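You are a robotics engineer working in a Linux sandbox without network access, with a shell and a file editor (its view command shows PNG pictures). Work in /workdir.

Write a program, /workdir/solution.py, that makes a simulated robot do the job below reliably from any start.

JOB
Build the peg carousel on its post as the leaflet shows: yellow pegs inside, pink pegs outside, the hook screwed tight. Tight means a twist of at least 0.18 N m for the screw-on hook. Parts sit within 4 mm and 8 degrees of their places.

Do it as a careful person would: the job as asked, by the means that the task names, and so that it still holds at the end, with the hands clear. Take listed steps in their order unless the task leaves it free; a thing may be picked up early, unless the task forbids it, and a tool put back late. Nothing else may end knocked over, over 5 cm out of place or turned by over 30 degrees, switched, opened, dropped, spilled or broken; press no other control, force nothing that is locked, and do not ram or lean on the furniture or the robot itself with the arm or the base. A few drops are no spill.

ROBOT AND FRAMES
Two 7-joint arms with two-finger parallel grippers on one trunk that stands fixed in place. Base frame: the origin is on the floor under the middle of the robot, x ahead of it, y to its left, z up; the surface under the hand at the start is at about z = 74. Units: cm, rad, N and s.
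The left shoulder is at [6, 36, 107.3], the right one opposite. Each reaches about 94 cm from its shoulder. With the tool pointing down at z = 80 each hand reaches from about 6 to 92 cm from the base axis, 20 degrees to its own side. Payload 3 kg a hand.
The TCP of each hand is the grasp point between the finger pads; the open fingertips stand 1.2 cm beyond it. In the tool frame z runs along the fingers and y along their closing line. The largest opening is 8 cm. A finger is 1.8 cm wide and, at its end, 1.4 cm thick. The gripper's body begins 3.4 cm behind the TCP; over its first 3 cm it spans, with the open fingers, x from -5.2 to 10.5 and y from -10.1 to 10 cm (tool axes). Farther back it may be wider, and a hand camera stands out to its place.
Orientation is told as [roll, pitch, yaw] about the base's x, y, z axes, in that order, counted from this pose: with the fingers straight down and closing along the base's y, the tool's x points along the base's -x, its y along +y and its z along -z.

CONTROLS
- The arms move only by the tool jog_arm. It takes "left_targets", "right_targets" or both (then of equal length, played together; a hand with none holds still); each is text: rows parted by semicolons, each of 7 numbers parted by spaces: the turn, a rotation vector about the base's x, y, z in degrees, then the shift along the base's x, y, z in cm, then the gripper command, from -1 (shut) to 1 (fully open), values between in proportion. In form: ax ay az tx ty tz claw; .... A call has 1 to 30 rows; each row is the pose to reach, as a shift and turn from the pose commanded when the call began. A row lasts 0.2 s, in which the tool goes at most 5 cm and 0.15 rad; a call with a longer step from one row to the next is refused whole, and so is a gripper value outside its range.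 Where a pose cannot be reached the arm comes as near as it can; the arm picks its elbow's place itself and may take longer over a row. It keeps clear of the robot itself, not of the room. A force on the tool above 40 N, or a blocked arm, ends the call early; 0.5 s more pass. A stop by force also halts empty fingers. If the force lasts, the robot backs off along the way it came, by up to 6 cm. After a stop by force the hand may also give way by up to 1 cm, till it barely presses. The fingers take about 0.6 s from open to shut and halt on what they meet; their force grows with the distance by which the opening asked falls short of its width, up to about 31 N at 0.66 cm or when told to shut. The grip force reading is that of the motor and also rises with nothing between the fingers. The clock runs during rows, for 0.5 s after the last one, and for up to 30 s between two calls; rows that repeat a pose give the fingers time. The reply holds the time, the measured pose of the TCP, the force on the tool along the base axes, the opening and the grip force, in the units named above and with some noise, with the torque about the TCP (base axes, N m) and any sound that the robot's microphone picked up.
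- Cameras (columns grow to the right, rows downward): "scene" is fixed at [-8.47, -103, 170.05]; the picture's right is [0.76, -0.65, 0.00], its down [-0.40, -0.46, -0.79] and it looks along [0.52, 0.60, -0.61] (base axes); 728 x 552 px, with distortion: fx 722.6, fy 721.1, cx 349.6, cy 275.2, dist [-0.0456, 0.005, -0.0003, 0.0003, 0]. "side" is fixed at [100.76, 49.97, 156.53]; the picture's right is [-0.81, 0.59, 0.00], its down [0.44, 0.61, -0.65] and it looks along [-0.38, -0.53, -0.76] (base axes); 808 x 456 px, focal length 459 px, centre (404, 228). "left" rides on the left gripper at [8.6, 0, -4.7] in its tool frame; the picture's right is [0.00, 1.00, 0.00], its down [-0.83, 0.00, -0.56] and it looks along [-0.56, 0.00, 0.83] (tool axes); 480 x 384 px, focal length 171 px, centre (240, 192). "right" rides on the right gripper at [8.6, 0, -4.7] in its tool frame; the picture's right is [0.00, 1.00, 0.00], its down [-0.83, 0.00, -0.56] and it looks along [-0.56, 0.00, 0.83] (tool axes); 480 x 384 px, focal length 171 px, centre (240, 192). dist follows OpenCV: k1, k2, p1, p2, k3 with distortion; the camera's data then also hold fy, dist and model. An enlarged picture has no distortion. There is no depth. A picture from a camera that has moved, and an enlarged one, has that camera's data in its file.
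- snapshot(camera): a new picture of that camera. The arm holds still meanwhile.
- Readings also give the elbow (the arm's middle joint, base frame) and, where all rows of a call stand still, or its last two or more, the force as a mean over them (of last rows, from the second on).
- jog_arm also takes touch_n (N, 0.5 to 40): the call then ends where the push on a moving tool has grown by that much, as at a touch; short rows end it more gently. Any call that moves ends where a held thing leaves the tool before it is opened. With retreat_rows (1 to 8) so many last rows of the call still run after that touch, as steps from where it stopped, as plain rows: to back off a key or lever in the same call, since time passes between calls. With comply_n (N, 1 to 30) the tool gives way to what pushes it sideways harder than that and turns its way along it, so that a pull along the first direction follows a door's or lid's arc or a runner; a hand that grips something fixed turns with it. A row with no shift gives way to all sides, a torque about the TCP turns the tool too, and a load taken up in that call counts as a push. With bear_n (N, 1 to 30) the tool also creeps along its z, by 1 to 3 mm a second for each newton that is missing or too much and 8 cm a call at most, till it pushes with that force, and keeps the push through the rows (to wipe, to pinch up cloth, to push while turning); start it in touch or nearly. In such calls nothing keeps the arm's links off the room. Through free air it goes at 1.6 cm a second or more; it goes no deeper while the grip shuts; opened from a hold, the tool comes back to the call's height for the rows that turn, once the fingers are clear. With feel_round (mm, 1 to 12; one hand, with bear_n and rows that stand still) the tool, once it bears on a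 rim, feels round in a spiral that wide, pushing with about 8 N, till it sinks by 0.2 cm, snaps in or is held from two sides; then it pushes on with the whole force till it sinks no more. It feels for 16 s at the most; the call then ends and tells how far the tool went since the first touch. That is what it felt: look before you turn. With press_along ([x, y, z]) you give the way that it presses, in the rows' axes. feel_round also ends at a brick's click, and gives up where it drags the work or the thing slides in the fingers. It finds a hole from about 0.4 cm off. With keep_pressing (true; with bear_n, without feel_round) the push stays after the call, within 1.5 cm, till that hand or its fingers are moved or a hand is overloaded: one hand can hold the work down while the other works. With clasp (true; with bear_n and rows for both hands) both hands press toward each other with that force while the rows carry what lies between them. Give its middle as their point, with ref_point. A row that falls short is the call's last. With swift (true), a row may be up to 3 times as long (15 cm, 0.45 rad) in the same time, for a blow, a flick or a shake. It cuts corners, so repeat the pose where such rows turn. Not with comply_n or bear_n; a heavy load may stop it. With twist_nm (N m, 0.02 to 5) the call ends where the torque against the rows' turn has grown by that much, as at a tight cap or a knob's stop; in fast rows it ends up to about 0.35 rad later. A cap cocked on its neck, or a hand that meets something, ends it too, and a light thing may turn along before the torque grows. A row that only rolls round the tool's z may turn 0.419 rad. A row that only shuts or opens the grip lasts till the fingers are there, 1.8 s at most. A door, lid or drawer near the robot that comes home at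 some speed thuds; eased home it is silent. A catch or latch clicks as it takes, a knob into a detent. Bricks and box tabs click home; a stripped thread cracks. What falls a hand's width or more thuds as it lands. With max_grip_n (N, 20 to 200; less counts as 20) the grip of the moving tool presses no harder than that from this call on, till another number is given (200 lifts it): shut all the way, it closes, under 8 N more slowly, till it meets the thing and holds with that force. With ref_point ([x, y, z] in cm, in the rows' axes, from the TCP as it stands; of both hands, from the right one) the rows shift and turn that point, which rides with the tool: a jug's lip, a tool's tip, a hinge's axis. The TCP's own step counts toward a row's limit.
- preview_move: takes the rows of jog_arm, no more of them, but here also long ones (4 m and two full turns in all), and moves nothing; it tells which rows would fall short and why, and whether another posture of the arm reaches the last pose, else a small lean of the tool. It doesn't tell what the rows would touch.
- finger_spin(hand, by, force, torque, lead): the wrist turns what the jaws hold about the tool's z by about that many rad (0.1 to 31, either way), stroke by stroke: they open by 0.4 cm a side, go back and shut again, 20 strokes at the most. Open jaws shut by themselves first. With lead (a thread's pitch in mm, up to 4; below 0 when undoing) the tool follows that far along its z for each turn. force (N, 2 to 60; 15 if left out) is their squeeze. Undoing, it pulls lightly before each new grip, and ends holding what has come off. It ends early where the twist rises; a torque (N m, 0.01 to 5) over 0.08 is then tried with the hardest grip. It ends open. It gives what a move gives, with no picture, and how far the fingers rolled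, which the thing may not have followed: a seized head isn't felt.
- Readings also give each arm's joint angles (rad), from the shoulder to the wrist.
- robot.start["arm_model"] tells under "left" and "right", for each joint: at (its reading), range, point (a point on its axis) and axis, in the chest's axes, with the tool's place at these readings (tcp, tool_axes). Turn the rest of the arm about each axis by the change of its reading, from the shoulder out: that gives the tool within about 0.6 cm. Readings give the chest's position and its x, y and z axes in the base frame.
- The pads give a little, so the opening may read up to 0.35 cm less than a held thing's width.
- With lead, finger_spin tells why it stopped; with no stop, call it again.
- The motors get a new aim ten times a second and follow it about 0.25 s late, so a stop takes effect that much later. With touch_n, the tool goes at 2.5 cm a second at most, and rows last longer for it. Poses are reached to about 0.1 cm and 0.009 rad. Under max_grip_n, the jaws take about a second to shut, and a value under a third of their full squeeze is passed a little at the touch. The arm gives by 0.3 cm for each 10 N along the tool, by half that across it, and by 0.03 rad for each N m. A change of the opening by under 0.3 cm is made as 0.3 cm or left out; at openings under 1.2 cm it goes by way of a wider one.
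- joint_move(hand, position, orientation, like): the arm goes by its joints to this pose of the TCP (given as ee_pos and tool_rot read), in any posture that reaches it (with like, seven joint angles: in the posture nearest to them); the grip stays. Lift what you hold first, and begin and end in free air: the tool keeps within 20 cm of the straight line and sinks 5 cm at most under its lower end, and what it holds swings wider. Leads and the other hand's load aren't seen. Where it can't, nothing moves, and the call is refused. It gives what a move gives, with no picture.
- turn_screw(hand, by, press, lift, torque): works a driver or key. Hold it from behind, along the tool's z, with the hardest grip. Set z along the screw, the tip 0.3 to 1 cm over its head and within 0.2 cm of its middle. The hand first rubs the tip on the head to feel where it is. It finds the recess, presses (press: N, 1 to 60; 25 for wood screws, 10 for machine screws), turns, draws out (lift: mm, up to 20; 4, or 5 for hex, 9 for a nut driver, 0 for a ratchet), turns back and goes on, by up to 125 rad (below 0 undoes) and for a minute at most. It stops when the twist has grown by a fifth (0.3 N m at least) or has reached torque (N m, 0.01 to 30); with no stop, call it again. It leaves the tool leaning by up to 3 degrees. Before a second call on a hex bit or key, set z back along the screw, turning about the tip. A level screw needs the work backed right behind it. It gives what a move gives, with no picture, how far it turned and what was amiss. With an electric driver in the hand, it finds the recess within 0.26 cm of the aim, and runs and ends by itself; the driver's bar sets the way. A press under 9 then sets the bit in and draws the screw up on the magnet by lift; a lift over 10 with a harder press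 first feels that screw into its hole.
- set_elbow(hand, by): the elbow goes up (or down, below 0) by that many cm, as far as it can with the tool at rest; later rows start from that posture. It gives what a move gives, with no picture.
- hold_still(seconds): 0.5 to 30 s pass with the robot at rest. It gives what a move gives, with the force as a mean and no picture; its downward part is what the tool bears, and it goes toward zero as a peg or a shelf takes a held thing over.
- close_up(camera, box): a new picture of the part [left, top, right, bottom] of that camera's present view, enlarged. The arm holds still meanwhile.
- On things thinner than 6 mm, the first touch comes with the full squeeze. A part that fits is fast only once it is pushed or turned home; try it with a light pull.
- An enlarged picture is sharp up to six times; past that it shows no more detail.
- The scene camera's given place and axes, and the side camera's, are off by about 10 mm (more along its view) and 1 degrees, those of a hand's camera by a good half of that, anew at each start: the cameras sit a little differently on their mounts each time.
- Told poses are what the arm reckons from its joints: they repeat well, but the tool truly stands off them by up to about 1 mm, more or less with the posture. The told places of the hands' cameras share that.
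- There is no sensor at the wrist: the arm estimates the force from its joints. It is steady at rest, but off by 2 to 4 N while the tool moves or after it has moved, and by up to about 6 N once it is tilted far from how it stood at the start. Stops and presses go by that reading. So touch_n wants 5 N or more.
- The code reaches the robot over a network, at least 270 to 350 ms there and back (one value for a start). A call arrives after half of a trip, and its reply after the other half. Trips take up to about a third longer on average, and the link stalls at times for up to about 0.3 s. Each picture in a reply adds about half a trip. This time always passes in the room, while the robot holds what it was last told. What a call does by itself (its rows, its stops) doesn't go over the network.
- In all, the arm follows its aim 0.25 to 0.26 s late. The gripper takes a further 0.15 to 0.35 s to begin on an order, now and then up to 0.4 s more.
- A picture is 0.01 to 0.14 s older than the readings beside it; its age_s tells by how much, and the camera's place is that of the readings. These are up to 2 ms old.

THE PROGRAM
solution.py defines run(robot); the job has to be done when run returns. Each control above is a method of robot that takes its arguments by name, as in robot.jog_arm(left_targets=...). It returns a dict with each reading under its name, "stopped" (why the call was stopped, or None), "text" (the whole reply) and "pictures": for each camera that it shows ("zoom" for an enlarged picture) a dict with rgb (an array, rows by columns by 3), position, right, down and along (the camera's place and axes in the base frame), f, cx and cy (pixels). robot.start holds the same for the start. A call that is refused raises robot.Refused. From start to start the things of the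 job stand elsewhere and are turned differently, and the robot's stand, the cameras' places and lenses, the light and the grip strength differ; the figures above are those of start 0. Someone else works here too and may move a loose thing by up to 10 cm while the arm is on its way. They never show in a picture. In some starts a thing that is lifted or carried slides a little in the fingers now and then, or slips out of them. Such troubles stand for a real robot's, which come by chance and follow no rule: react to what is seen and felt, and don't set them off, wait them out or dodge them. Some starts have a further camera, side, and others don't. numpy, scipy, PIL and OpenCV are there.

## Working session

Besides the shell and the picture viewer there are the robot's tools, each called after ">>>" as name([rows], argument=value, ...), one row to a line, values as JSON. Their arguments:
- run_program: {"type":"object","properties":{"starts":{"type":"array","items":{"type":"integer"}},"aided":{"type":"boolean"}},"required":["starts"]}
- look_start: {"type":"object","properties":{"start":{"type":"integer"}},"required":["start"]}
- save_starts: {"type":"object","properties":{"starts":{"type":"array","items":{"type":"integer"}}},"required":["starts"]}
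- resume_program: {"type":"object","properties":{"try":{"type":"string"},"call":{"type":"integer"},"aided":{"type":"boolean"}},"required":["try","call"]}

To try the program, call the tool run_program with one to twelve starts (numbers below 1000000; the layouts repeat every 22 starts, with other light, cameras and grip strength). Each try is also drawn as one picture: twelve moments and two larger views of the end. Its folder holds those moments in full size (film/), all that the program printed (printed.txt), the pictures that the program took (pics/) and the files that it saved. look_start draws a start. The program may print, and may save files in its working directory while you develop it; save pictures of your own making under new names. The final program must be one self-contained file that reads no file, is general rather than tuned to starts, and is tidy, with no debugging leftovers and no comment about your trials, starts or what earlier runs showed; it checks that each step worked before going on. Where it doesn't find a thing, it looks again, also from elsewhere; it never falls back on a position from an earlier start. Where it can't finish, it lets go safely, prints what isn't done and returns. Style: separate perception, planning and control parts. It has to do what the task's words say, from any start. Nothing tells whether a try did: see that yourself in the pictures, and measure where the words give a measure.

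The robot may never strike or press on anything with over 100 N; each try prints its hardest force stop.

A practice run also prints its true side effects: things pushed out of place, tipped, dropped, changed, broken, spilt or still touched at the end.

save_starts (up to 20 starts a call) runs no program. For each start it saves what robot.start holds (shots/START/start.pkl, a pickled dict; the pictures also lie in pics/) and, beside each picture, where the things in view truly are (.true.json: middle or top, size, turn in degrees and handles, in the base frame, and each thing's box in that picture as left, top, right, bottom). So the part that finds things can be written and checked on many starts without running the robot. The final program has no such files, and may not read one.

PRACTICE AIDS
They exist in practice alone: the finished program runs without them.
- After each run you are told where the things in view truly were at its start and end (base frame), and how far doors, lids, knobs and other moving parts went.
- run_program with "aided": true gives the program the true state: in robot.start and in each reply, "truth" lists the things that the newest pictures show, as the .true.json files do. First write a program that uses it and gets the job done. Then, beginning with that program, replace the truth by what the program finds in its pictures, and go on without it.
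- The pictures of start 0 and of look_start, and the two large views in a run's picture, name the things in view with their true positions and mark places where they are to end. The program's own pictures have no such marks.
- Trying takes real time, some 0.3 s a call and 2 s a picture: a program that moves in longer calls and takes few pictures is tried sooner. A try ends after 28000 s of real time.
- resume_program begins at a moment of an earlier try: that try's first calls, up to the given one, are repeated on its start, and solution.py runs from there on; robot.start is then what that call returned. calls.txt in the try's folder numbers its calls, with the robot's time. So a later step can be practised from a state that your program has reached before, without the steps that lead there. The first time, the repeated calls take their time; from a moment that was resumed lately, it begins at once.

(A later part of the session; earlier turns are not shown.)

```bash
cd /workdir; sed -n 1,260p src/g_plan.py
```

```text
# ======================================================================================================================
# Planning, part 3: how each part gets from where it lies to its place
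# ======================================================================================================================

@dataclass(eq=False)
class Site:
    """A place to grip a part. The jaws close along a given line of the part, or else along any line across its z."""
    point: tuple
    width: float
    cost: float
    closing: np.ndarray = None
    rise: float = 0.0


SITES = {
    PEG: [Site((0, 0, -2.75), 1.56, 0.0), Site((0, 0, -3.1), 1.56, 0.15), Site((0, 0, -0.65), 2.2, 0.1),
          Site((0, 0, -4.3), 1.1, 0.35), Site((0, 0, -PEG_LENGTH / 2), PEG_LENGTH, 0.4, Z)],
    ARM: [*(Site((x, 0, 0.6), ARM_WIDTH, cost, Y) for x, cost in ((4, 0.0), (5.5, 0.1), (7.5, 0.3), (9.5, 0.5), (11.4, 0.8))),
          *(Site((x, 0, 0.6), ARM_THICKNESS, 0.2, Z) for x in (3.2, 8, 11.4)),
          Site((0, 0, 1.9), 1.86, 0.5, Y), Site((0, 0, 2.1), 2.05, 0.7, X, 0.55)],
    HUB: [Site((0, 0, 6.5), 1.6, 0.0, rise=0.5), Site((0, 0, 1.1), 3.7, 0.2)],
    HOOK: [Site((0, 0, 1.9), 3.0, 0.0), Site((0, 0, HOOK_RING_MIDDLE + HOOK_RING_RADIUS), 2 * HOOK_WIRE, 0.2, Y, -0.3),
           Site((0, 0, 0.25), 5.8, 0.5), Site((0, 0, 3.5), 2 * HOOK_WIRE, 0.5, Y)],
}


@dataclass
class Fitting:
    """How parts of one kind go on their carrier: the places there, how far they slide on, and the most lean of the hand."""
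    carrier: str
    places: list
    entry: float
    spins: np.ndarray
    lean: float
    push: float = 12.0


def peg_fitting(colour):
    return Fitting("arm", [pose((ARM_HOLES[colour], 0, ARM_THICKNESS + PEG_HEAD))], PEG_LENGTH - PEG_HEAD, all_round(24), 0.55)


FITTINGS = {
    "hub": Fitting("post", [pose(Z * POST_SHOULDER) @ turn(Z * np.pi / 6)], SPIGOT_LENGTH, all_round(6), 0.85),
    "arm": Fitting("hub", [turn(Z * angle) @ pose((HUB_PIN_RADIUS, 0, HUB_DECK)) for angle in all_round(6)],
                   HUB_PIN_TOP - HUB_DECK, np.zeros(1), 0.85),
    "hook": Fitting("hub", [pose(Z * HOOK_CAUGHT)], HUB_TOP - HOOK_CAUGHT, all_round(24), 0.15),
    "yellow peg": peg_fitting("yellow"),
    "pink peg": peg_fitting("pink"),
}
FINISHED_CAROUSEL = Shape([lathe([(7.0, 16.5), (14.5, 16.5)], 16)], spacing=0.8)
HOVER, LET_GO, STAND_OFF = 1.5, 1.4, 6.0
STROKE, SCREW_OPENING, TIGHT = np.pi, 6.5, 0.36


@dataclass
class Hold:
    """A part in a hand; `grip` is the tool's pose in the part's frame."""
    hand: str
    part: Thing
    site: Site
    grip: np.ndarray
    unsure: bool = False


@dataclass
class Pick:
    """A tool pose at a part on the table, with the jaws' opening and the shift by which the hand comes and goes."""
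    hold: Hold
    tool: np.ndarray
    opening: float
    way: np.ndarray
    cost: float

    @property
    def hover(self):
        return shifted(self.tool, self.way)


@dataclass
class Seat:
    """A free place on a carrier, in its frame, and the tool's pose once the part is in it."""
    carrier: Thing
    place: np.ndarray
    tool: np.ndarray
    cost: float


def closing_lines(site, at, headings):
    """The lines along which the jaws may close on a site of a part at that pose, each with a cost."""
    axis = at[:3, 2]
    if site.closing is not None:
        line = at[:3, :3] @ site.closing
        return [(unit(line * (1, 1, abs(line[2]) > 0.25)), 0.0)] if abs(line[2]) < 0.6 else []
    if abs(axis[2]) > 0.95:
        return [(at[:3, :3] @ heading(angle), 0.0) for angle in headings]
    return [(rot(axis * roll) @ unit(np.cross(axis, Z)), 2 * abs(roll)) for roll in (0, -0.17, 0.17)]


def grips_on(shape, at, floor, headings=all_round(12, 0.5)):
    """Ways to grip a part at that pose with the fingertips over a floor, as (cost, site, tool pose)."""
    grips = []
    for site in SITES[shape]:
        point = apply(at, site.point)
        for (line, cost), side, pitch in itertools.product(closing_lines(site, at, headings), (1, -1), np.radians(range(-45, 46, 15))):
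            y = side * line
            z = rot(y * pitch) @ unit(y * y[2] - Z)
            tool = pose(point, np.column_stack([np.cross(y, z), y, z]))
            rise = max(site.rise, floor + 0.15 + fingertip_depth(tool[None], site.width + 1.2)[0] - point[2])
            if FINGER_REACH * np.cos(pitch) + 0.8 * abs(np.sin(pitch)) - rise > 0.25:
                grips.append((site.cost + cost + 0.3 * abs(pitch) + 0.8 * pitch ** 2, site, shifted(tool, Z * rise)))
    if not grips:
        return []
    pinched = finger_clearance(np.array([tool for _, _, tool in grips]), [site.width for _, site, _ in grips], apply(at, shape.skin))
    return sorted((grip for grip, free in zip(grips, pinched) if free > -0.25), key=lambda grip: grip[0])


def along(tools, ways, shares):
    """Each tool pose at these shares of its way, as one list."""
    out = np.repeat(tools, len(shares), axis=0)
    out[:, :3, 3] += (np.broadcast_to(ways, (len(tools), 3))[:, None] * np.reshape(shares, (-1, 1))).reshape(-1, 3)
    return out


def least(values, count):
    """The least of each run of values, where they make up `count` equal runs."""
    return values.reshape(count, -1).min(1)


def finger_skin(opening):
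    one = FINGER.skin + Y * opening / 2
    return np.vstack([one, one * (1, -1, 1)])


class Planner:
    """Plans among some things as they stand now. The hand that isn't working is taken to be parked."""

    def __init__(self, rig, scene, things=None):
        self.rig, self.scene, self.chains = rig, scene, rig.chains
        self.things = scene.present() if things is None else things
        self.wall = scene.table.high[0] + 1 if scene.table else 200.0
        self.memory = {}

    def remembered(self, key, work):
        if key not in self.memory:
            self.memory[key] = work()
        return self.memory[key]

    def room(self, hand, *without):
        def work():
            chain, other = self.chains[OTHER[hand]], Thing("gripper", gripper_shape(MAX_OPENING), PARKED[OTHER[hand]])
            things = [thing for thing in self.things if thing not in without]
            return Room([other, *things], self.wall, chain.balls(chain.best_postures(other.at)[0]))

        return self.remembered((hand, *(thing for thing in without if thing in self.things)), work)

    def route(self, hand, target, opening, hold):
        """From where the hand is now, past the other arm as that stands now."""
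        rig, other = self.rig, OTHER[hand]
        things, load = [*self.things, rig.gripper(other)], None
        if hold and hold.hand == hand:
            load = apply(inverse(hold.grip), hold.part.shape.rough_skin)
        elif hold:
            things.append(hold.part.moved(rig.tool(other) @ inverse(hold.grip)))
        room = Room(things, self.wall, self.chains[other].balls(rig.joints(other)))
        return find_route(self.chains[hand], room, rig.tool(hand), rig.joints(hand), target, opening, load)

    def strain(self, hand, tools, ways, room):
        """How awkward it is for the arm to be at each tool pose and a way off it; infinite where it can't be."""
        chain = self.chains[hand]
        costs = np.full(len(tools), np.inf)
        ways = np.broadcast_to(ways, (len(tools), 3))
        index = np.flatnonzero(np.linalg.norm(tools[:, :3, 3] - 20.7 * tools[:, :3, 2] - chain.points[0], axis=1) < 81)
        if len(index):
            postures, cost = chain.best_postures(tools[index])
            lifted, reached = chain.solve(along(tools[index], ways[index], [1]), postures)
            free = np.minimum(room.for_arm(chain, postures), room.for_arm(chain, lifted)) > 0.5
            costs[index] = np.where(reached & free, np.maximum(cost, chain.strain(lifted)[0]), np.inf)
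        return costs

    # Looking

    def lookout(self, hands, places, weights, earlier=()):
        """A hand, and a pose from which it sees much of these places, turned unlike the earlier poses."""
        tools, gains = lookouts(self.scene.table, self.things, places, weights)
        for tool in earlier:
            gains = gains * np.minimum(0.1 + (1 - tools[:, :3, 1] @ tool[:3, 1]), 1)
        options = []
        for hand in hands:
            reach = np.linalg.norm(tools[:, :2, 3] - self.chains[hand].points[0, :2], axis=1)
            index = np.argsort(-gains * (reach < 74) * (reach > 25))[:150]
            index = index[self.room(hand).for_travel(tools[index], MAX_OPENING, None) > 2.5]
            merits = gains[index] / (1 + self.strain(hand, tools[index], Z, self.room(hand)))
            options += [(merit, hand, tools[k]) for merit, k in zip(merits, index) if merit > 0]
        return max(options, key=lambda option: option[0])[1:] if options else None

    # Picking

    def lifts_freely(self, part, way):
        """Whether the part can leave along a way without catching on what it doesn't stand in already."""
        for other in near(part, self.things, 2):
            points = other.skin()
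            points = points[np.linalg.norm(points - part.middle, axis=1) < part.shape.radius + np.linalg.norm(way)]
            if len(points):
                gaps = [part.distance(points - share * way).min() for share in np.linspace(0, 1, 12)]
                if gaps[0] > -0.35 and min(gaps) < min(gaps[0], 0) - 0.25 and not self.scene.stands_in(part, other):
                    return False
        return True

    def access(self, hand, part, sites, tools, ways):
        """For each grip, the best opening for coming in along its way, and a cost for how tight that is."""
        room, count = self.room(hand, part), len(tools)
        passing = along(tools, ways, (0, 0.12, 0.3, 0.55, 1))
        widths = np.array([site.width for site in sites])
        body = least(np.minimum(room.for_body(passing), body_clearance(passing, part.skin()) + 0.4), count)
        plays = np.minimum(np.array([[0.9], [0.55], [0.3]]), (MAX_OPENING - widths) / 2)
        fingers = np.array([np.minimum(least(finger_clearance(passing, np.repeat(widths + 2 * play, 5), room.fine), count), play)
                            for play in plays])
        best = fingers.argmax(0), np.arange(count)
        free = (body > 0.45) & (fingers[best] > 0.15) & (finger_clearance(tools, widths, room.fine) > -0.05)
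        tightness = 0.4 * np.maximum(1.5 - body, 0) + 1.2 * np.maximum(0.55 - fingers[best], 0)
        return widths + 2 * plays[best], np.where(free, tightness, np.inf)

    def picks(self, part, grips, hands=HANDS):
        """Those of the grips that a hand can take the part by, the best first."""
        options = [(cost, site, tool, Z * 7) for cost, site, tool in grips]
        options += [(cost + 0.3, site, tool, -12 * tool[:3, 2]) for cost, site, tool in grips if tool[2, 2] > -0.9]
        options = [option for option in options
                   if self.remembered((part, *option[3].round()), lambda: self.lifts_freely(part, option[3]))]
        picks = []
        for hand in hands if options else ():
            costs, sites, tools, ways = (np.array(column) for column in zip(*options))
            costs = costs + self.strain(hand, tools, ways, self.room(hand, part))
            for failed in part.mishaps:
                costs += 0.6 * (np.abs(tools - failed).max((1, 2)) < 0.3)
            index = np.flatnonzero(costs < 3.5)
            if len(index):
                openings, tightness = self.access(hand, part, sites[index], tools[index], ways[index])
                picks += [Pick(Hold(hand, part, sites[k], inverse(part.at) @ tools[k]), tools[k], opening, ways[k], costs[k] + tight)
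                          for k, opening, tight in zip(index, openings, tightness) if np.isfinite(tight)]
        return sorted(picks, key=lambda pick: pick.cost)

    def graded_picks(self, part, grade):
        """The picks by plain (0), less plain (1) or awkward (2) grips."""
        def work():
            low, high = ((-1, 0.3), (0.3, 0.7), (0.7, 9))[grade]
            grips = self.remembered(part, lambda: grips_on(part.shape, part.at, TABLE))
            return self.picks(part, [grip for grip in grips if low < grip[0] <= high])

        return self.remembered((part, grade), work)

    def repick(self, pick):
        """The like pick once the part has been seen anew."""
        part = pick.hold.part
        grips = [(cost + 2 * gap(tool, pick.tool)[1], site, tool) for cost, site, tool in grips_on(part.shape, part.at, TABLE)
                 if site is pick.hold.site and gap(tool, pick.tool)[1] < 0.35]
        return next(iter(self.picks(part, grips, [pick.hold.hand])), None)

    def best_pick(self, parts, onward, grades=(0, 1, 2)):
```

```bash
cd /workdir; sed -n 261,500p src/g_plan.py
```

```text
        """A good pick of one of the parts, counting in the cost of going on with it."""
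        best, least_cost = None, np.inf
        for grade, part in itertools.product(grades, parts):
            if least_cost < 0.9 + 0.5 * grade:
                break
            for pick in self.graded_picks(part, grade):
                cost = pick.cost + onward(pick.hold) if pick.cost < least_cost else np.inf
                if cost < least_cost:
                    best, least_cost = pick, cost
        return best

    # Mounting

    def free_places(self, kind):
        fitting, taken = FITTINGS[kind], [part.at[:3, 3] for part in self.scene.of(kind, "mounted")]
        return [(carrier, place) for carrier in self.scene.carriers(fitting.carrier) for place in fitting.places
                if all(np.linalg.norm((carrier.at @ place)[:3, 3] - other) > 2 for other in taken)]

    def seats(self, hold):
        """For each free place that the hand can put the part in as it holds it, the best way; the easiest first."""
        def work():
            options = [(carrier, place @ turn(Z * spin), k) for k, (carrier, place) in enumerate(self.free_places(hold.part.kind))
                       for spin in fitting.spins]
            tools = np.array([carrier.at @ place @ hold.grip for carrier, place, _ in options])
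            passing = along(tools, Z * (fitting.entry + HOVER), (0, 0.3, 1))
            body = least(room.for_body(passing), len(tools))
            fingers = finger_clearance(tools, hold.site.width + LET_GO, room.fine)
            costs = np.where((body > 0.7) & (fingers > 0.05), 0.3 * np.maximum(2.2 - body, 0) + lean, np.inf)
            free = np.isfinite(costs)
            costs[free] += self.strain(hold.hand, tools[free], Z * (fitting.entry + HOVER + 2), room)
            best = {}
            for k in np.argsort(costs)[:(costs < 4).sum()]:
                carrier, place, number = options[k]
                if number not in best and (hold.part.shape is not HOOK or self.can_screw(hold.hand, tools[k])):
                    best[number] = Seat(carrier, place, tools[k], costs[k])
            return list(best.values())

        fitting, room = FITTINGS[hold.part.kind], self.room(hold.hand, hold.part)
        lean = angle_between(hold.grip[:3, 2], -Z)
        if lean > fitting.lean or not self.free_places(hold.part.kind):
            return []
        return self.remembered((hold.hand, hold.part.kind, *hold.grip.round(1).ravel()), work)

    def can_screw(self, hand, tool):
        """Whether the wrist has a whole stroke clockwise left, and a little more."""
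        chain = self.chains[hand]
        stroke = [pose(tool[:3, 3], rot(-Z * angle) @ tool[:3, :3]) for angle in np.linspace(0, STROKE + 0.3, 12)]
        postures = chain.follow(chain.best_postures(tool)[0][0], stroke)
        return postures is not None and abs(np.ptp(postures[:, 6]) - STROKE - 0.3) < 0.4

    def screwing_grips(self, hook, hands=HANDS):
        """Hands and tool poses on the mounted hook's ring from which a stroke can be made, the easiest first."""
        top = self.scene.the("hub").at[:3, 3] * (1, 1, 0) + Z * (hook.at[2, 3] + HOOK_RING_MIDDLE + HOOK_RING_RADIUS - 0.4)
        tools = np.array([downward(top, yaw_of(hook.at) + angle) for angle in (0, np.pi)])
        options = [(cost, hand, tool) for hand in hands for tool, cost in zip(tools, self.strain(hand, tools, Z * 5, self.room(hand, hook)))
                   if np.isfinite(cost) and self.can_screw(hand, tool)]
        return [option[1:] for option in sorted(options, key=lambda option: option[0])]

    # Handing over

    def mounting_holds(self, hand, part):
        """Holds in which the hand could mount the part, with their costs."""
        def work():
            floor = -PEG_HEAD if part.shape is PEG else -0.2
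            holds = [(cost, Hold(hand, part, site, grip)) for cost, site, grip in grips_on(part.shape, np.eye(4), floor, [np.pi / 2])]
            return [(cost + self.seats(hold)[0].cost, hold) for cost, hold in holds if self.seats(hold)]

        return self.remembered((hand, part.kind), work)

    def takeovers(self, hold):
        """Holds in which the other hand can take the part out of this one and mount it, with their costs."""
        def work():
            options = [(cost, Hold(other.hand, hold.part, other.site, turn(Z * spin) @ other.grip))
                       for cost, other in self.mounting_holds(OTHER[hold.hand], hold.part)
                       for spin in (all_round(24) if other.site.closing is None else [0])]
            if not options:
                return []
            tools = np.array([inverse(hold.grip) @ other.grip for _, other in options])
            openings = np.repeat([other.site.width + LET_GO for _, other in options], 4)
            fingers = np.vstack([finger_skin(hold.site.width), finger_skin(hold.site.width + LET_GO)])
            giver = np.vstack([GRIPPER_BODY.rough_skin, fingers])
            body, tips = np.inf, np.inf
            for ways in (-STAND_OFF * tools[:, :3, 2], STAND_OFF * Z):
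                passing = along(tools, ways, (0, 0.2, 0.5, 1))
                body = np.minimum(body, least(body_clearance(passing, giver), len(tools)))
                tips = np.minimum(tips, least(finger_clearance(passing, openings, giver), len(tools)))
            tightness = 0.4 * np.maximum(2.5 - body, 0) + np.maximum(0.6 - tips, 0) + 0.05 * (1 - np.abs(tools[:, 1, 1]))
            fit_for = (body > 0.9) & (tips > 0.25)
            return sorted(((cost + tight, other) for (cost, other), tight, good in zip(options, tightness, fit_for) if good),
                          key=lambda option: option[0])

        return self.remembered((hold.hand, hold.part, *hold.grip.round(1).ravel()), work)

    def meeting(self, hold, other):
        """A pose of the part, low over the table and away from its edges, at which both hands can be on it; and a cost."""
        sides = hold.grip[:3, 2] - other.grip[:3, 2]
        both = hold.grip[:3, 2] + other.grip[:3, 2] + 0.01 * hold.grip[:3, 0]
        middle = pose((hold.grip[:3, 3] + other.grip[:3, 3]) / 2, frame(sides, both))
        toward = -np.pi / 2 if hold.hand == "left" else np.pi / 2
        turns = np.array([pose(axes=frame(heading(toward + swing), -Z) @ rot(Z * tilt)) @ inverse(middle)
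                          for swing in (0, -0.45, 0.45, -0.9, 0.9) for tilt in all_round(16)])
        turns = turns[np.maximum((turns @ hold.grip)[:, 2, 2], (turns @ other.grip)[:, 2, 2]) < 0.1 - 0.4 * np.linalg.norm(both)]
        places = self.scene.table.places(5, 6)
        places = places[np.abs(places[:, 1]) < 42]
        places = (places + Z * (TABLE + np.array([9, 13, 18, 24, 30]))[:, None, None]).reshape(-1, 3)
        reach = np.max([np.linalg.norm(places - chain.points[0], axis=1) for chain in self.chains.values()], axis=0)
        off_post = np.linalg.norm((places - self.scene.the("post").middle)[:, :2], axis=1)
        risks = 0.03 * (places[:, 2] - TABLE) + 0.08 * np.maximum(18 - self.scene.table.margin(places), 0) + 0.4 * (off_post < 19)
        risks += 0.03 * np.maximum(reach - 75, 0)
        best = (np.inf, None)
        for batch in np.array_split(np.argsort(risks)[:(reach < 98).sum()], 16):
            if len(batch) and len(turns) and risks[batch[0]] + 0.5 < best[0]:
                ats = along(np.tile(turns, (len(batch), 1, 1)), np.repeat(places[batch], len(turns), axis=0), [1])
                costs = self.meeting_costs(hold, other, ats) + np.repeat(risks[batch], len(turns))
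                best = min(best, (costs.min(), ats[costs.argmin()]), key=lambda option: option[0])
        return best

    def meeting_costs(self, hold, other, ats):
        room = Room(self.things, self.wall, (np.empty((1, 0, 3)), np.empty(0)))
        costs = np.where(room.for_load(ats, hold.part.shape.core) > 3, 0.0, np.inf)
        for each, share in itertools.product((hold, other), (0, 1)):
            free = np.flatnonzero(np.isfinite(costs))
            if len(free):
                tools = ats[free] @ each.grip @ pose(-Z * STAND_OFF * share)
                costs[free] += np.where(room.for_body(tools, False) > 2.5, 0, np.inf)
        for each in (hold, other):
            free = np.flatnonzero(np.isfinite(costs))
            tools = ats[free] @ each.grip
            costs[free] += self.strain(each.hand, tools, -STAND_OFF * tools[:, :3, 2], room)
        return costs

    def handover(self, hold):
        """The other hand's hold and the part's pose at the meeting."""
        for _, other in self.takeovers(hold)[:3]:
            cost, at = self.meeting(hold, other)
            if cost < 6:
                return other, at
        return None

    def cost_to_mount(self, hold):
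        """Directly, or else by way of the other hand."""
        if self.seats(hold):
            return self.seats(hold)[0].cost
        upright = hold.part.at[2, 2] > 0.9 and hold.part.shape in (ARM, HUB)
        return self.takeovers(hold)[0][0] if not upright and self.takeovers(hold) else np.inf

    # Moving things aside

    def when_finished(self, things):
        """A planner for these things with the whole carousel standing among them."""
        fixed = [thing for thing in things if thing.state != "mounted"]
        return Planner(self.rig, self.scene, [*fixed, Thing("carousel", FINISHED_CAROUSEL, self.scene.the("post").at)])

    def would_be_trapped(self):
        """The loose parts that the finished carousel would keep the hands from."""
        parts, post = self.scene.loose_parts(), self.scene.the("post")
        later = self.when_finished([thing for thing in self.things if thing not in parts])
        distances = {part: np.linalg.norm((part.skin() - post.middle)[:, :2], axis=1).min() for part in parts if part.shape is not HUB}

        def trapped(part):
            return not any(pick.way[2] == 7 and pick.cost < 1.6 for grade in (0, 1) for pick in later.graded_picks(part, grade))

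        return [part for part in sorted(distances, key=distances.get) if distances[part] < 15 or distances[part] < 27 and trapped(part)]

    def blocker(self, parts):
        """A pick of a loose part that lies in the way of one of these."""
        loose = self.scene.loose_parts()
        pairs = [(other.distance(part.skin()).min(), part, other) for part in parts for other in near(part, loose, 10)]
        pairs = [pair for pair in sorted(pairs, key=lambda pair: pair[0]) if pair[0] < (10 if pair[2].shape in (HUB, HOOK) else 3.5)]
        return self.best_pick(list(dict.fromkeys(other for _, _, other in pairs)), lambda hold: 0)

    def laying(self, hold):
        """The part's pose at rest on the table, over the origin, in which the hand stands most upright."""
        kind = kinds()[hold.part.kind]
        spins = all_round(24) if kind.shape is PEG else [0]
        usual = [rest @ turn(Z * spin) for rest in kind.usual for spin in spins]
        options = [(rest, (rest @ hold.grip)[2, 2] + cost) for rests, cost in ((usual, 0), (kind.rare, 0.4)) for rest in rests]
        return min(options, key=lambda option: option[1])[0]

    def takers(self, part):
        """For each hand, the share of the free places that a part of this kind can get to once that hand picks it up."""
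        counts = {}
        for hand in HANDS:
            mounter = OTHER[hand] if part.shape.rolls else hand
            if self.free_places(part.kind):
                counts[hand] = max((len(self.seats(hold)) for _, hold in self.mounting_holds(mounter, part)), default=0)
            else:
                counts[hand] = np.linalg.norm(self.chains[mounter].points[0] - self.scene.the("post").middle) ** -3
        return {hand: count / max(*counts.values(), 1e-9) for hand, count in counts.items()}

    def spot(self, hold):
        """A pick in reverse: where to lay the part so that it is out of the way and easy to go on with."""
        hand, part, post = hold.hand, hold.part, self.scene.the("post")
        room, rest = self.room(hand), self.laying(hold)
        places = self.scene.table.places(2.5, part.shape.radius + 2) + Z * (TABLE + 1)
        free = room.tree.query(places)[0] - part.shape.radius
        off_post = np.linalg.norm((places - post.middle)[:, :2], axis=1) - part.shape.radius
        reach = {each: np.linalg.norm((places - self.chains[each].points[0])[:, :2], axis=1) for each in HANDS}
        effort = {each: np.maximum(far - 64, 0) ** 2 / 200 + np.maximum(34 - far, 0) ** 2 / 50 for each, far in reach.items()}
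        later = np.min([effort[each] + 2 * (1 - share) for each, share in self.takers(part).items()], axis=0)
        tall = [thing.distance(places) for thing in self.things if thing.middle[2] > TABLE + 2.2]
        costs = 0.5 * effort[hand] + np.minimum(later, 3) + 0.008 * np.linalg.norm(places - self.rig.tool(hand)[:3, 3], axis=1)
        costs += 0.25 * np.maximum(3.5 - free, 0) + 0.08 * np.maximum(8 - np.min(tall, axis=0), 0) + 0.05 * np.maximum(23 - off_post, 0)
        costs += 0.05 * np.maximum(12 - self.scene.table.margin(places), 0)
        costs[(free < 1.0) | (off_post < 17.5) | (reach[hand] > 82) | (places[:, 0] > self.scene.the("leaflet").at[0, 3] - 4)] = np.inf
        fallback = None
        for _ in range(10):
            if np.isinf(costs.min()):
                break
            place, costs[costs.argmin()] = places[costs.argmin()], np.inf
            costs[np.linalg.norm(places - place, axis=1) < 4] += 0.5
            for lay in self.lays(hold, [pose(place * (1, 1, 0)) @ turn(Z * yaw) @ rest for yaw in all_round(12)])[:4]:
                fallback = fallback or lay
                if self.can_go_on(part.moved(lay.tool @ inverse(hold.grip))):
                    return lay
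        return fallback

    def lays(self, hold, ats):
        """The ways to lay the part down at these poses, the best first."""
        tools, room = np.array(ats) @ hold.grip, self.room(hold.hand)
        tools[:, 2, 3] = np.maximum(tools[:, 2, 3] + 0.05, TABLE + 0.15 + fingertip_depth(tools, hold.site.width + LET_GO))
        opening = min(hold.site.width + LET_GO, MAX_OPENING)
        passing = along(tools, Z * 7, (0, 0.3, 1))
        body, fingers = least(room.for_body(passing), len(tools)), finger_clearance(tools, opening, room.fine)
        costs = self.strain(hold.hand, tools, Z * 7, room) + 0.3 * np.maximum(2.5 - body, 0) + 0.5 * np.maximum(1.5 - fingers, 0)
        return [Pick(hold, tools[k], opening, Z * 7, costs[k]) for k in np.argsort(costs) if costs[k] < 3.5 and body[k] > 0.6 < fingers[k]]

    def can_go_on(self, part):
        """Whether a part that lies so can be mounted, or, before its turn, be picked up beside the finished carousel."""
        if self.free_places(part.kind):
            return self.best_pick([part], self.cost_to_mount, (0, 1)) is not None
        later = self.remembered("later", lambda: self.when_finished(self.things))
        takers = self.takers(part)
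        return any(pick.way[2] == 7 and takers[pick.hold.hand] > 0.5 for pick in later.graded_picks(part, 0))
```

```bash
cd /workdir; cat src/h_control.py src/j_job.py
```

```text
# ======================================================================================================================
# Control: the calls to the robot
# ======================================================================================================================

class Trouble(Exception):
    """A step went wrong; it may be tried again."""


class Rig:
    """The robot's controls, in terms of poses."""
    SHUT = -1.0

    def __init__(self, robot):
        self.robot = robot
        self.reading = robot.start
        chest = pose(self.reading["chest position"], np.transpose(self.reading["chest axes"]))
        self.chains = {hand: Chain(self.reading["arm_model"][hand], chest) for hand in HANDS}
        self.cameras = {hand: Camera() for hand in HANDS}
        self.claws = {hand: self.claw_for(self.opening(hand)) for hand in HANDS}

    @staticmethod
    def claw_for(opening):
        return float(np.clip(2 * opening / MAX_OPENING - 1, -1, 1))

    def tool(self, hand):
        axes = Rotation.from_euler("xyz", self.reading[f"{hand}_tool_rot"]).as_matrix() @ FINGERS_DOWN
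        return pose(self.reading[f"{hand}_ee_pos"], axes)

    def joints(self, hand):
        return np.array(self.reading[f"{hand}_joint angles"])

    def opening(self, hand):
        return self.reading[f"{hand}_opening"]

    def force(self, hand):
        return np.array(self.reading[f"{hand}_wrist_force"])

    def twist(self, hand):
        """The torque against a clockwise turn, taken at rest."""
        self.call("hold_still", seconds=0.5)
        return self.reading[f"{hand}_ft_torque"][2]

    def gripper(self, hand, with_camera=True):
        return Thing("gripper", gripper_shape(self.opening(hand), with_camera), self.tool(hand))

    @property
    def stopped(self):
        return self.reading["stopped"]

    def call(self, name, **given):
        try:
            self.reading = getattr(self.robot, name)(**given)
        except self.robot.Refused as refusal:
            raise Trouble(f"{name} was refused: {refusal}") from None

    def rows(self, hand, path):
        start = self.tool(hand)
        return [(*np.degrees(rotvec(at[:3, :3] @ start[:3, :3].T)), *(at[:3, 3] - start[:3, 3]), self.claws[hand]) for at in path]

    @staticmethod
    def targets(hand, rows):
        return {f"{hand}_targets": "; ".join(" ".join(f"{value:.3f}" for value in row) for row in rows)}

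    def jog(self, hand, rows, **options):
        self.call("jog_arm", **self.targets(hand, rows), **options)

    def reached(self, hand, target):
        far, angle = gap(self.tool(hand), target)
        return not self.stopped and far < 0.5 and angle < 0.04

    def can_glide(self, hand, path):
        """Whether the arm can follow these poses from its present posture."""
        some = path[np.unique(np.linspace(0, len(path) - 1, 20).astype(int))]
        return "short" not in self.robot.preview_move(**self.targets(hand, self.rows(hand, some)))["text"]

    def glide(self, hand, *targets, step=3.5, swing=0.13, **options):
        """Straight on through these tool poses. Tells whether the tool got to the last one."""
        path = evenly(steps_through([self.tool(hand), *targets], step / 4, swing / 4), self.tool(hand), step, swing)
        for first in range(0, len(path), 30):
            self.jog(hand, self.rows(hand, path[first:first + 30]), **options)
            if self.stopped:
                break
        return self.reached(hand, targets[-1])

    def swing(self, hand, target, posture):
        """By the joints to a tool pose. Tells whether the tool got there."""
        angles = Rotation.from_matrix(target[:3, :3] @ FINGERS_DOWN).as_euler("xyz")
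        self.call("joint_move", hand=hand, position=target[:3, 3].tolist(), orientation=angles.tolist(), like=posture.tolist())
        return self.reached(hand, target)

    def set_opening(self, hand, opening):
        self.claws[hand] = self.claw_for(opening)
        self.jog(hand, [(0, 0, 0, 0, 0, 0, self.claws[hand])] * 2)

    def shut(self, hand):
        """Grips with full force and gives the opening that is left."""
        self.set_opening(hand, 0)
        return self.opening(hand)

    def view(self, hand, point=None, radius=None):
        """A picture from the hand's camera: the whole view, or the ball of that radius round a point enlarged."""
        if point is None:
            picture = self.robot.snapshot(camera=hand)["pictures"][hand]
        else:
            picture = self.robot.close_up(camera=hand, box=self.zoom_box(hand, point, radius))["pictures"]["zoom"]
        return self.as_view(hand, picture)

    def as_view(self, hand, picture):
        return View(picture, self.cameras[hand], [self.gripper(hand, False), self.gripper(OTHER[hand])])

    def zoom_box(self, hand, point, radius):
        lens = self.robot.start["pictures"][hand]
        size = np.array(lens["rgb"].shape[1::-1])
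        local = apply(inverse(self.tool(hand) @ CAMERA_MOUNT @ self.cameras[hand].correction), point)
        depth = max(local[2], 1.0)
        middle = local[:2] / depth * lens["f"] + (lens["cx"], lens["cy"])
        half = size / 2 * np.clip(2 * radius * lens["f"] * np.linalg.norm(local) / depth ** 2 / size[1], 1 / 6, 1)
        middle = np.clip(middle, half, size - half)
        return [int(round(value)) for value in (*(middle - half), *(middle + half))]


# ======================================================================================================================
# The job
# ======================================================================================================================

class Job:
    """Does the leaflet's steps in their order, deciding each move from what is known just then."""
    STEPS = ("hub", "arm", "hook", "yellow peg", "pink peg")
    MOST_TROUBLES, MOST_MOVES = 12, 60

    def __init__(self, robot):
        self.worker = Worker(robot)
        self.scene = self.worker.scene
        self.surveyed = self.tight = self.checked = self.aside = False
        self.given_up_on = []

    def left(self, kind):
        return kinds()[kind].count - len(self.scene.of(kind, "mounted"))

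    def undone(self):
        """What remains to be done, in words."""
        words = [f"{self.left(kind)} x {kind} to mount" for kind in self.STEPS if self.left(kind)]
        return words + ["the hook to screw tight"] * (not self.tight) + ["the last check"] * (not self.checked)

    def do(self):
        """Goes on as long as there is progress to show for the moves made and the troubles met."""
        moves = troubles = 0
        while self.undone() and troubles < self.MOST_TROUBLES and moves < self.MOST_MOVES:
            before = self.undone()
            try:
                self.next_move()
            except Trouble as trouble:
                print(f"Trying again: {trouble}.")
                troubles += 1
            moves, troubles = (moves + 1, troubles) if self.undone() == before else (0, 0)

    def next_move(self):
        worker, scene = self.worker, self.scene
        kind = next((kind for kind in self.STEPS if self.left(kind)), None)
        if not self.surveyed:
            worker.survey()
            self.surveyed = True
        elif worker.hold:
            self.go_on(worker.hold)
        elif scene.missing() not in ([], self.given_up_on):
            worker.search()
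            self.given_up_on = scene.missing()
        elif not self.left("hook") and not self.tight:
            worker.screw_hook()
            self.tight = True
        elif kind:
            worker.pick(self.choose(kind))
        else:
            self.checked = True

    def choose(self, kind):
        """The next pick: of a part that the carousel would cover, or of one to mount, or of one that is in the way."""
        plan, parts = self.worker.planner(), self.scene.of(kind, "loose")
        if not parts:
            self.given_up_on = []
            raise Trouble(f"no {kind} is in sight")
        trapped = plan.would_be_trapped() if kind in ("hub", "arm") else []
        parts.sort(key=lambda part: np.linalg.norm(part.middle - self.scene.the("post").middle))
        self.aside = True
        pick = trapped and (plan.best_pick(trapped, lambda hold: 0) or plan.blocker(trapped))
        if not pick:
            pick = plan.best_pick(parts, plan.cost_to_mount)
            self.aside = not pick
        pick = pick or plan.best_pick(parts, lambda hold: 0) or plan.blocker(parts)
        if not pick:
            raise Trouble(f"no {kind} can be gripped")
        return pick

    def go_on(self, hold):
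        """Mounts the held part, or hands it to the hand that can, or lays it where it is better placed."""
        worker, plan = self.worker, self.worker.planner()
        if not self.aside and not hold.unsure:
            seats = plan.seats(hold)
            if seats:
                return worker.mount(seats[0])
            handover = plan.handover(hold)
            if handover:
                return worker.hand_over(*handover)
        lay = plan.spot(hold)
        if lay is None:
            raise Trouble(f"there is no room to put the {hold.part.kind} down")
        return worker.put_down(lay)

    def wind_up(self):
        """Puts down what is held and takes both hands away."""
        self.aside = True
        for _ in range(4):
            try:
                if self.worker.hold:
                    self.go_on(self.worker.hold)
                for hand in sorted(HANDS, key=lambda hand: -gap(self.worker.rig.tool(hand), PARKED[hand])[0]):
                    self.worker.park(hand)
                return
            except Trouble as trouble:
                print(f"While winding up: {trouble}.")


def run(robot):
    job = Job(robot)
    job.do()
    job.wind_up()
    print(f"Not done: {', '.join(job.undone())}." if job.undone() else "The carousel is built.")
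```

```bash
cd /workdir; cat src/i_skills.py
```

```text
class Worker:
    """The robot's skills. Each checks its own outcome, and raises Trouble with the hand in free air if that is bad."""

    def __init__(self, robot):
        self.rig, self.scene = Rig(robot), Scene()
        self.hold, self.last_seen = None, None

    def planner(self):
        return Planner(self.rig, self.scene)

    # Moving

    def travel(self, hand, target, opening=None):
        """Through free air to a pose; an empty hand's jaws go to the opening on the way."""
        rig = self.rig
        route = self.planner().route(hand, target, max(opening or 0, rig.opening(hand)), self.hold)
        if route is None:
            raise Trouble(f"the {hand} hand has no free way")
        path, postures = route
        if opening:
            rig.claws[hand] = rig.claw_for(opening)
        if rig.can_glide(hand, path):
            arrived = rig.glide(hand, *path)
        else:
            arrived = all(rig.swing(hand, path[k], postures[k]) for k in milestones(postures))
        self.feel_hold()
        if not arrived:
            raise Trouble(f"the {hand} hand didn't get to its goal ({rig.stopped or 'out of reach'})")
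        if opening and abs(rig.opening(hand) - opening) > 0.3:
            rig.set_opening(hand, opening)

    def park(self, hand):
        if gap(self.rig.tool(hand), PARKED[hand])[0] > 2:
            self.travel(hand, PARKED[hand])

    def go_to_work(self, hand, target, opening=None):
        self.park(OTHER[hand])
        self.travel(hand, target, opening)

    # Looking

    def survey(self):
        """Finds the table and the fixtures from high up, and then the parts and the cameras' true places from nearer."""
        rig, scene = self.rig, self.scene
        views = [rig.as_view(hand, rig.robot.start["pictures"][hand]) for hand in HANDS]
        for stations in STATIONS:
            for hand in sorted(HANDS, key=lambda hand: -abs(rig.tool(OTHER[hand])[1, 3] - stations[hand][1, 3])):
                self.travel(hand, stations[hand])
            views += [rig.view(hand) for hand in HANDS]
            for view in views[-2:]:
                view.camera.grey = table_grey(view)
            scene.table = Table(views)
            scene.discover(views, scene.FIXTURES, 1)
            if not scene.missing(scene.FIXTURES):
                break
        else:
            raise Trouble("the post, the rack and the leaflet can't all be found")
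        post = scene.the("post")
        places, weights = scene.whereabouts(post.middle, 36)
        unseen = weights
        for hand in HANDS:
            earlier, unseen = [], np.maximum(unseen, 0.3 * weights)
            for _ in range(3):
                views.append(self.look_out([hand], places, unseen, earlier)[1])
                unseen = unseen * (1 - 0.75 * made_out(views[-1], places, scene.things))
        views.append(self.close_look(post, POST_SHOULDER + SPIGOT_LENGTH))
        scene.calibrate(views, list(rig.cameras.values()))
        scene.discover(views)
        for view in views:
            view.forget_workings()

    def look_out(self, hands, places, weights, earlier, zoom=()):
        """Takes one of the hands to where it sees much of the weighted places, and gives it with its picture."""
        lookout = self.planner().lookout(hands, places, weights, earlier)
        if lookout is None:
            raise Trouble("there is no place to look from")
        hand, tool = lookout
        self.go_to_work(hand, tool, MAX_OPENING)
        earlier.append(tool)
        return hand, self.rig.view(hand, *zoom)

    def close_look(self, thing, height, radius=7.5, earlier=None):
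        """An enlarged picture of a thing from above."""
        ring = thing.at[:3, 3] + Z * height + polygon(8) @ np.eye(2, 3) * 0.6 * radius
        return self.look_out(HANDS, ring, np.ones(8), [] if earlier is None else earlier, (thing.middle, radius))[1]

    def search(self):
        """Looks for what is missing, first where it was last seen and then ever farther round."""
        scene, views, earlier = self.scene, [], []
        middle = scene.the("post").middle if self.last_seen is None else self.last_seen
        unseen = 1.0
        for spread in (12, 14, 18, 24, 30, 40, 50, 60, 70, 80):
            if not scene.missing():
                break
            places, weights = scene.whereabouts(middle, spread)
            views.append(self.look_out(HANDS, places, weights * unseen, earlier[-1:])[1])
            earlier.append(views[-1].blockers[0].at)
            scene.review(views[-1])
            scene.discover(views[-4:])
            unseen = unseen * (1 - 0.8 * made_out(views[-1], places, scene.things))

    def look_at(self, hand, part):
        """Sees exactly where a loose part lies, from the hand above it."""
        view = self.rig.view(hand, part.middle, part.shape.radius + 3.5)
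        if not self.scene.refit(part, [view], 1.0, 0.25, PROPPED):
            self.forget(part)
            self.scene.review(self.rig.view(hand))
            raise Trouble(f"the {part.kind} isn't where it was")
        self.scene.review(view)

    def forget(self, part):
        self.last_seen = part.middle
        self.scene.things.remove(part)

    # Holding

    def carried(self):
        """The held part, at the pose that the tool gives it."""
        hold = self.hold
        hold.part.at = self.rig.tool(hold.hand) @ inverse(hold.grip)
        return hold.part

    def feel_hold(self):
        """Gives the held part up for lost if the jaws have shut on nothing."""
        hold = self.hold
        if hold and self.rig.stopped:
            self.rig.call("hold_still", seconds=1)
        if hold and self.rig.opening(hold.hand) < 0.4:
            self.forget(self.carried())
            self.hold = None
            self.rig.set_opening(hold.hand, min(hold.site.width + LET_GO, MAX_OPENING))
            raise Trouble(f"the {hold.part.kind} isn't in the {hold.hand} hand")

    def see_hold(self, views=None):
        """Sees how the part sits in the fingers, and tells whether that is much as it was thought to."""
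        self.feel_hold()
        hold, part, tool = self.hold, self.carried(), self.rig.tool(self.hold.hand)
        before = part.at
        if not self.scene.see_in_hand(part, tool, views or [self.rig.view(hold.hand, part.middle, part.shape.radius + 2)]):
            hold.unsure = True
            raise Trouble(f"the {part.kind} can't be made out in the {hold.hand} hand")
        hold.grip = inverse(part.at) @ tool
        far, angle = gap(spun(part.at, before) if hold.site.closing is None else part.at, before)
        return far < 0.5 and angle < 0.15

    def let_go(self, way):
        """Opens the hand a little and draws it back."""
        hold, rig = self.hold, self.rig
        self.carried().state, self.hold = "loose", None
        rig.set_opening(hold.hand, min(rig.opening(hold.hand) + LET_GO, MAX_OPENING))
        rig.glide(hold.hand, shifted(rig.tool(hold.hand), way))

    def pick(self, pick):
        rig, hand, part = self.rig, pick.hold.hand, pick.hold.part
        self.go_to_work(hand, pick.hover, pick.opening)
        for _ in range(3):
            self.look_at(hand, part)
            planned, pick = pick, self.planner().repick(pick)
            if pick is None:
                part.mishaps.append(planned.tool)
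                raise Trouble(f"the {part.kind} can't be gripped as planned")
            if gap(pick.hover, rig.tool(hand))[0] < 0.8 and abs(pick.opening - planned.opening) < 0.1:
                break
            self.travel(hand, pick.hover, pick.opening)
        rig.glide(hand, pick.hover, shifted(pick.tool, unit(pick.way) * 3.5))
        if not rig.glide(hand, pick.tool, touch_n=9) and gap(rig.tool(hand), pick.tool)[0] > 0.25:
            part.mishaps.append(pick.tool)
            rig.glide(hand, pick.hover)
            self.scene.review(rig.view(hand))
            raise Trouble(f"the fingers met something on the way to the {part.kind}")
        if abs(rig.shut(hand) - pick.hold.site.width + 0.1) > 0.6:
            part.mishaps.append(pick.tool)
            rig.set_opening(hand, pick.opening)
            rig.glide(hand, pick.hover)
            self.scene.review(rig.view(hand))
            raise Trouble(f"the fingers missed the {part.kind}")
        self.hold, part.state, part.mishaps = pick.hold, "held", []
        rig.glide(hand, pick.hover)
        self.see_hold()

    def put_down(self, lay):
        rig, hand, part = self.rig, self.hold.hand, self.hold.part
        self.go_to_work(hand, lay.hover)
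        if not self.hold.unsure and not self.see_hold():
            return
        rig.glide(hand, shifted(lay.tool, Z * 3.5))
        self.feel_hold()
        rig.glide(hand, lay.tool, touch_n=7)
        self.feel_hold()
        self.let_go(lay.way)
        self.look_at(hand, part)

    def hand_over(self, other, at):
        rig, hold, part = self.rig, self.hold, self.hold.part
        back, opening = pose(-Z * STAND_OFF), min(other.site.width + LET_GO, MAX_OPENING)
        self.go_to_work(hold.hand, at @ hold.grip)
        self.travel(other.hand, at @ other.grip @ back, opening)
        if not self.see_hold([rig.view(hand, self.carried().middle, part.shape.radius + 2) for hand in HANDS]):
            return
        target = (spun(part.at, at) if other.site.closing is None else part.at) @ other.grip
        rig.glide(other.hand, target @ back, target @ pose(-Z * 2.5))
        there = rig.glide(other.hand, target, touch_n=8)
        if not there or abs(rig.shut(other.hand) - other.site.width + 0.1) > 0.4:
            rig.set_opening(other.hand, opening)
            rig.glide(other.hand, target @ back)
            self.feel_hold()
            raise Trouble(f"the {other.hand} hand didn't get hold of the {part.kind}")
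        self.let_go(-STAND_OFF * rig.tool(hold.hand)[:3, 2])
        self.hold, part.state = Hold(other.hand, part, other.site, inverse(part.at) @ rig.tool(other.hand)), "held"
        self.see_hold()

    # Mounting

    def aim(self, seat):
        """Hovers the part over its place by pictures that show both. Gives the tool's last pose, unless the part has slid."""
        rig, hold, part = self.rig, self.hold, self.hold.part
        lift, tool = Z * (FITTINGS[part.kind].entry + HOVER), seat.tool
        for _ in range(4):
            goal = seat.carrier.at @ seat.place
            view = rig.view(hold.hand, (self.carried().middle + goal[:3, 3] - Z * 2) / 2, part.shape.radius + 4.5)
            if not self.see_hold([view]):
                return None
            if not self.scene.refit(seat.carrier, [view], 0.4, 0.07, CARRYING, [part]) and seat.carrier.kind != "post":
                raise Trouble(f"the {seat.carrier.kind} can't be made out")
            goal = seat.carrier.at @ seat.place
            tool = (spun(goal, part.at) if part.shape.rolls else goal) @ hold.grip
            far, angle = gap(shifted(tool, lift), rig.tool(hold.hand))
            rig.glide(hold.hand, shifted(tool, lift))
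            if far < 0.3 and angle < 0.04:
                break
        return tool

    def mount(self, seat):
        rig, hand, part = self.rig, self.hold.hand, self.hold.part
        fitting = FITTINGS[part.kind]
        hover = shifted(seat.tool, Z * (fitting.entry + HOVER))
        self.go_to_work(hand, shifted(hover, Z * 0.7))
        tool = self.aim(seat)
        if tool is None:
            return
        rig.glide(hand, shifted(tool, -Z * 0.2), touch_n=fitting.push)
        self.feel_hold()
        if rig.tool(hand)[2, 3] - tool[2, 3] > 0.35:
            rig.call("jog_arm", **rig.targets(hand, rig.rows(hand, [rig.tool(hand)] * 2)),
                     bear_n=fitting.push, feel_round=4, press_along=[0, 0, -1])
            self.feel_hold()
        if rig.tool(hand)[2, 3] - tool[2, 3] > 0.35:
            rig.glide(hand, shifted(rig.tool(hand), Z * (hover[2, 3] - rig.tool(hand)[2, 3])))
            raise Trouble(f"the {part.kind} doesn't go on")
        if part.shape is HOOK:
            self.stroke(hand, STROKE, bear_n=4)
        self.let_go(Z * 5)
        self.check_mounted(hand, part, seat.carrier.at @ seat.place)

    def check_mounted(self, hand, part, goal):
        view = self.rig.view(hand, part.middle, part.shape.radius + 2)
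        if not self.scene.refit(part, [view], 0.4, 0.1, SETTLING):
            self.forget(part)
            raise Trouble(f"the {part.kind} isn't seen in its place")
        if np.linalg.norm(part.at[:3, 3] - goal[:3, 3]) > 0.5 or angle_between(part.at[:3, 2], goal[:3, 2]) > 0.14:
            raise Trouble(f"the {part.kind} doesn't sit home")
        part.state = "mounted"

    # Screwing

    def round_post(self, hand, angle, swing, lead=0.0):
        """Poses that turn the tool clockwise about the hub's axis, and sink it by `lead` for each whole turn."""
        axis, tool = self.scene.the("hub").at[:3, 3], self.rig.tool(hand)
        angles = np.linspace(0, angle, 2 + int(abs(angle) / swing))[1:]
        return [shifted(twisted(tool, np.r_[0, 0, 0, -Z * a], axis), -Z * lead * a / (2 * np.pi)) for a in angles]

    def stroke(self, hand, angle, swing=0.13, **options):
        rows = self.rig.rows(hand, self.round_post(hand, angle, swing, HOOK_PITCH))
        self.rig.jog(hand, rows, **options)

    def grip_hook(self):
        """Puts the open fingers round the top of the mounted hook, with a whole stroke ahead. Gives the hand."""
        rig, hook = self.rig, self.scene.the("hook")
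        options = self.planner().screwing_grips(hook)
        if not options:
            raise Trouble("no hand can turn the hook")
        hand, tool = options[0]
        self.go_to_work(hand, shifted(tool, Z * 5), SCREW_OPENING)
        if not self.scene.refit(hook, [rig.view(hand, hook.middle, 6)], 0.3, 0.3, SETTLING):
            raise Trouble("the hook can't be made out")
        tool = min((tool for _, tool in self.planner().screwing_grips(hook, [hand])), key=lambda at: gap(at, tool)[1], default=tool)
        rig.glide(hand, shifted(tool, Z * 5))
        if not rig.glide(hand, tool, touch_n=8):
            rig.glide(hand, shifted(tool, Z * 5))
            raise Trouble("the fingers met the hook")
        return hand

    def screw_hook(self):
        """Turns the hook half a turn at a time till the twist rises, and then bit by bit till it is well tight."""
        rig, hook = self.rig, self.scene.the("hook")
        hand = self.grip_hook()
        start, tight = rig.tool(hand), False
        for _ in range(12):
            slack = rig.twist(hand)
            if not 0.4 < rig.shut(hand) < 1.3:
                break
            before, turned = rig.tool(hand), 0.0
            while turned < STROKE - 0.05 and not tight:
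                self.stroke(hand, STROKE - turned, twist_nm=0.14)
                tight = bool(rig.stopped) and self.tighten(hand, slack)
                turned = (yaw_of(start) - yaw_of(rig.tool(hand)) + 1) % (2 * np.pi) - 1
            hook.at = rig.tool(hand) @ inverse(before) @ hook.at
            rig.set_opening(hand, SCREW_OPENING)
            if tight:
                break
            rig.glide(hand, *self.round_post(hand, -turned / 2, 0.13), shifted(start, Z * (rig.tool(hand)[2, 3] - start[2, 3])))
        rig.set_opening(hand, SCREW_OPENING)
        rig.glide(hand, shifted(rig.tool(hand), Z * 6))
        self.scene.refit(hook, [rig.view(hand, hook.middle, 6)], 0.3, 0.3, SETTLING)
        if not tight or hook.at[2, 3] - self.scene.the("hub").at[2, 3] > HUB_SHOULDER + 0.3:
            raise Trouble("the hook isn't screwed down")

    def tighten(self, hand, slack):
        """Turns on in small steps as long as the twist is up. Tells whether it reached the twist wanted."""
        for _ in range(14):
            twist = self.rig.twist(hand) - slack
            if twist > TIGHT or twist < 0.08:
                break
            self.stroke(hand, 0.05)
        return twist > TIGHT
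```

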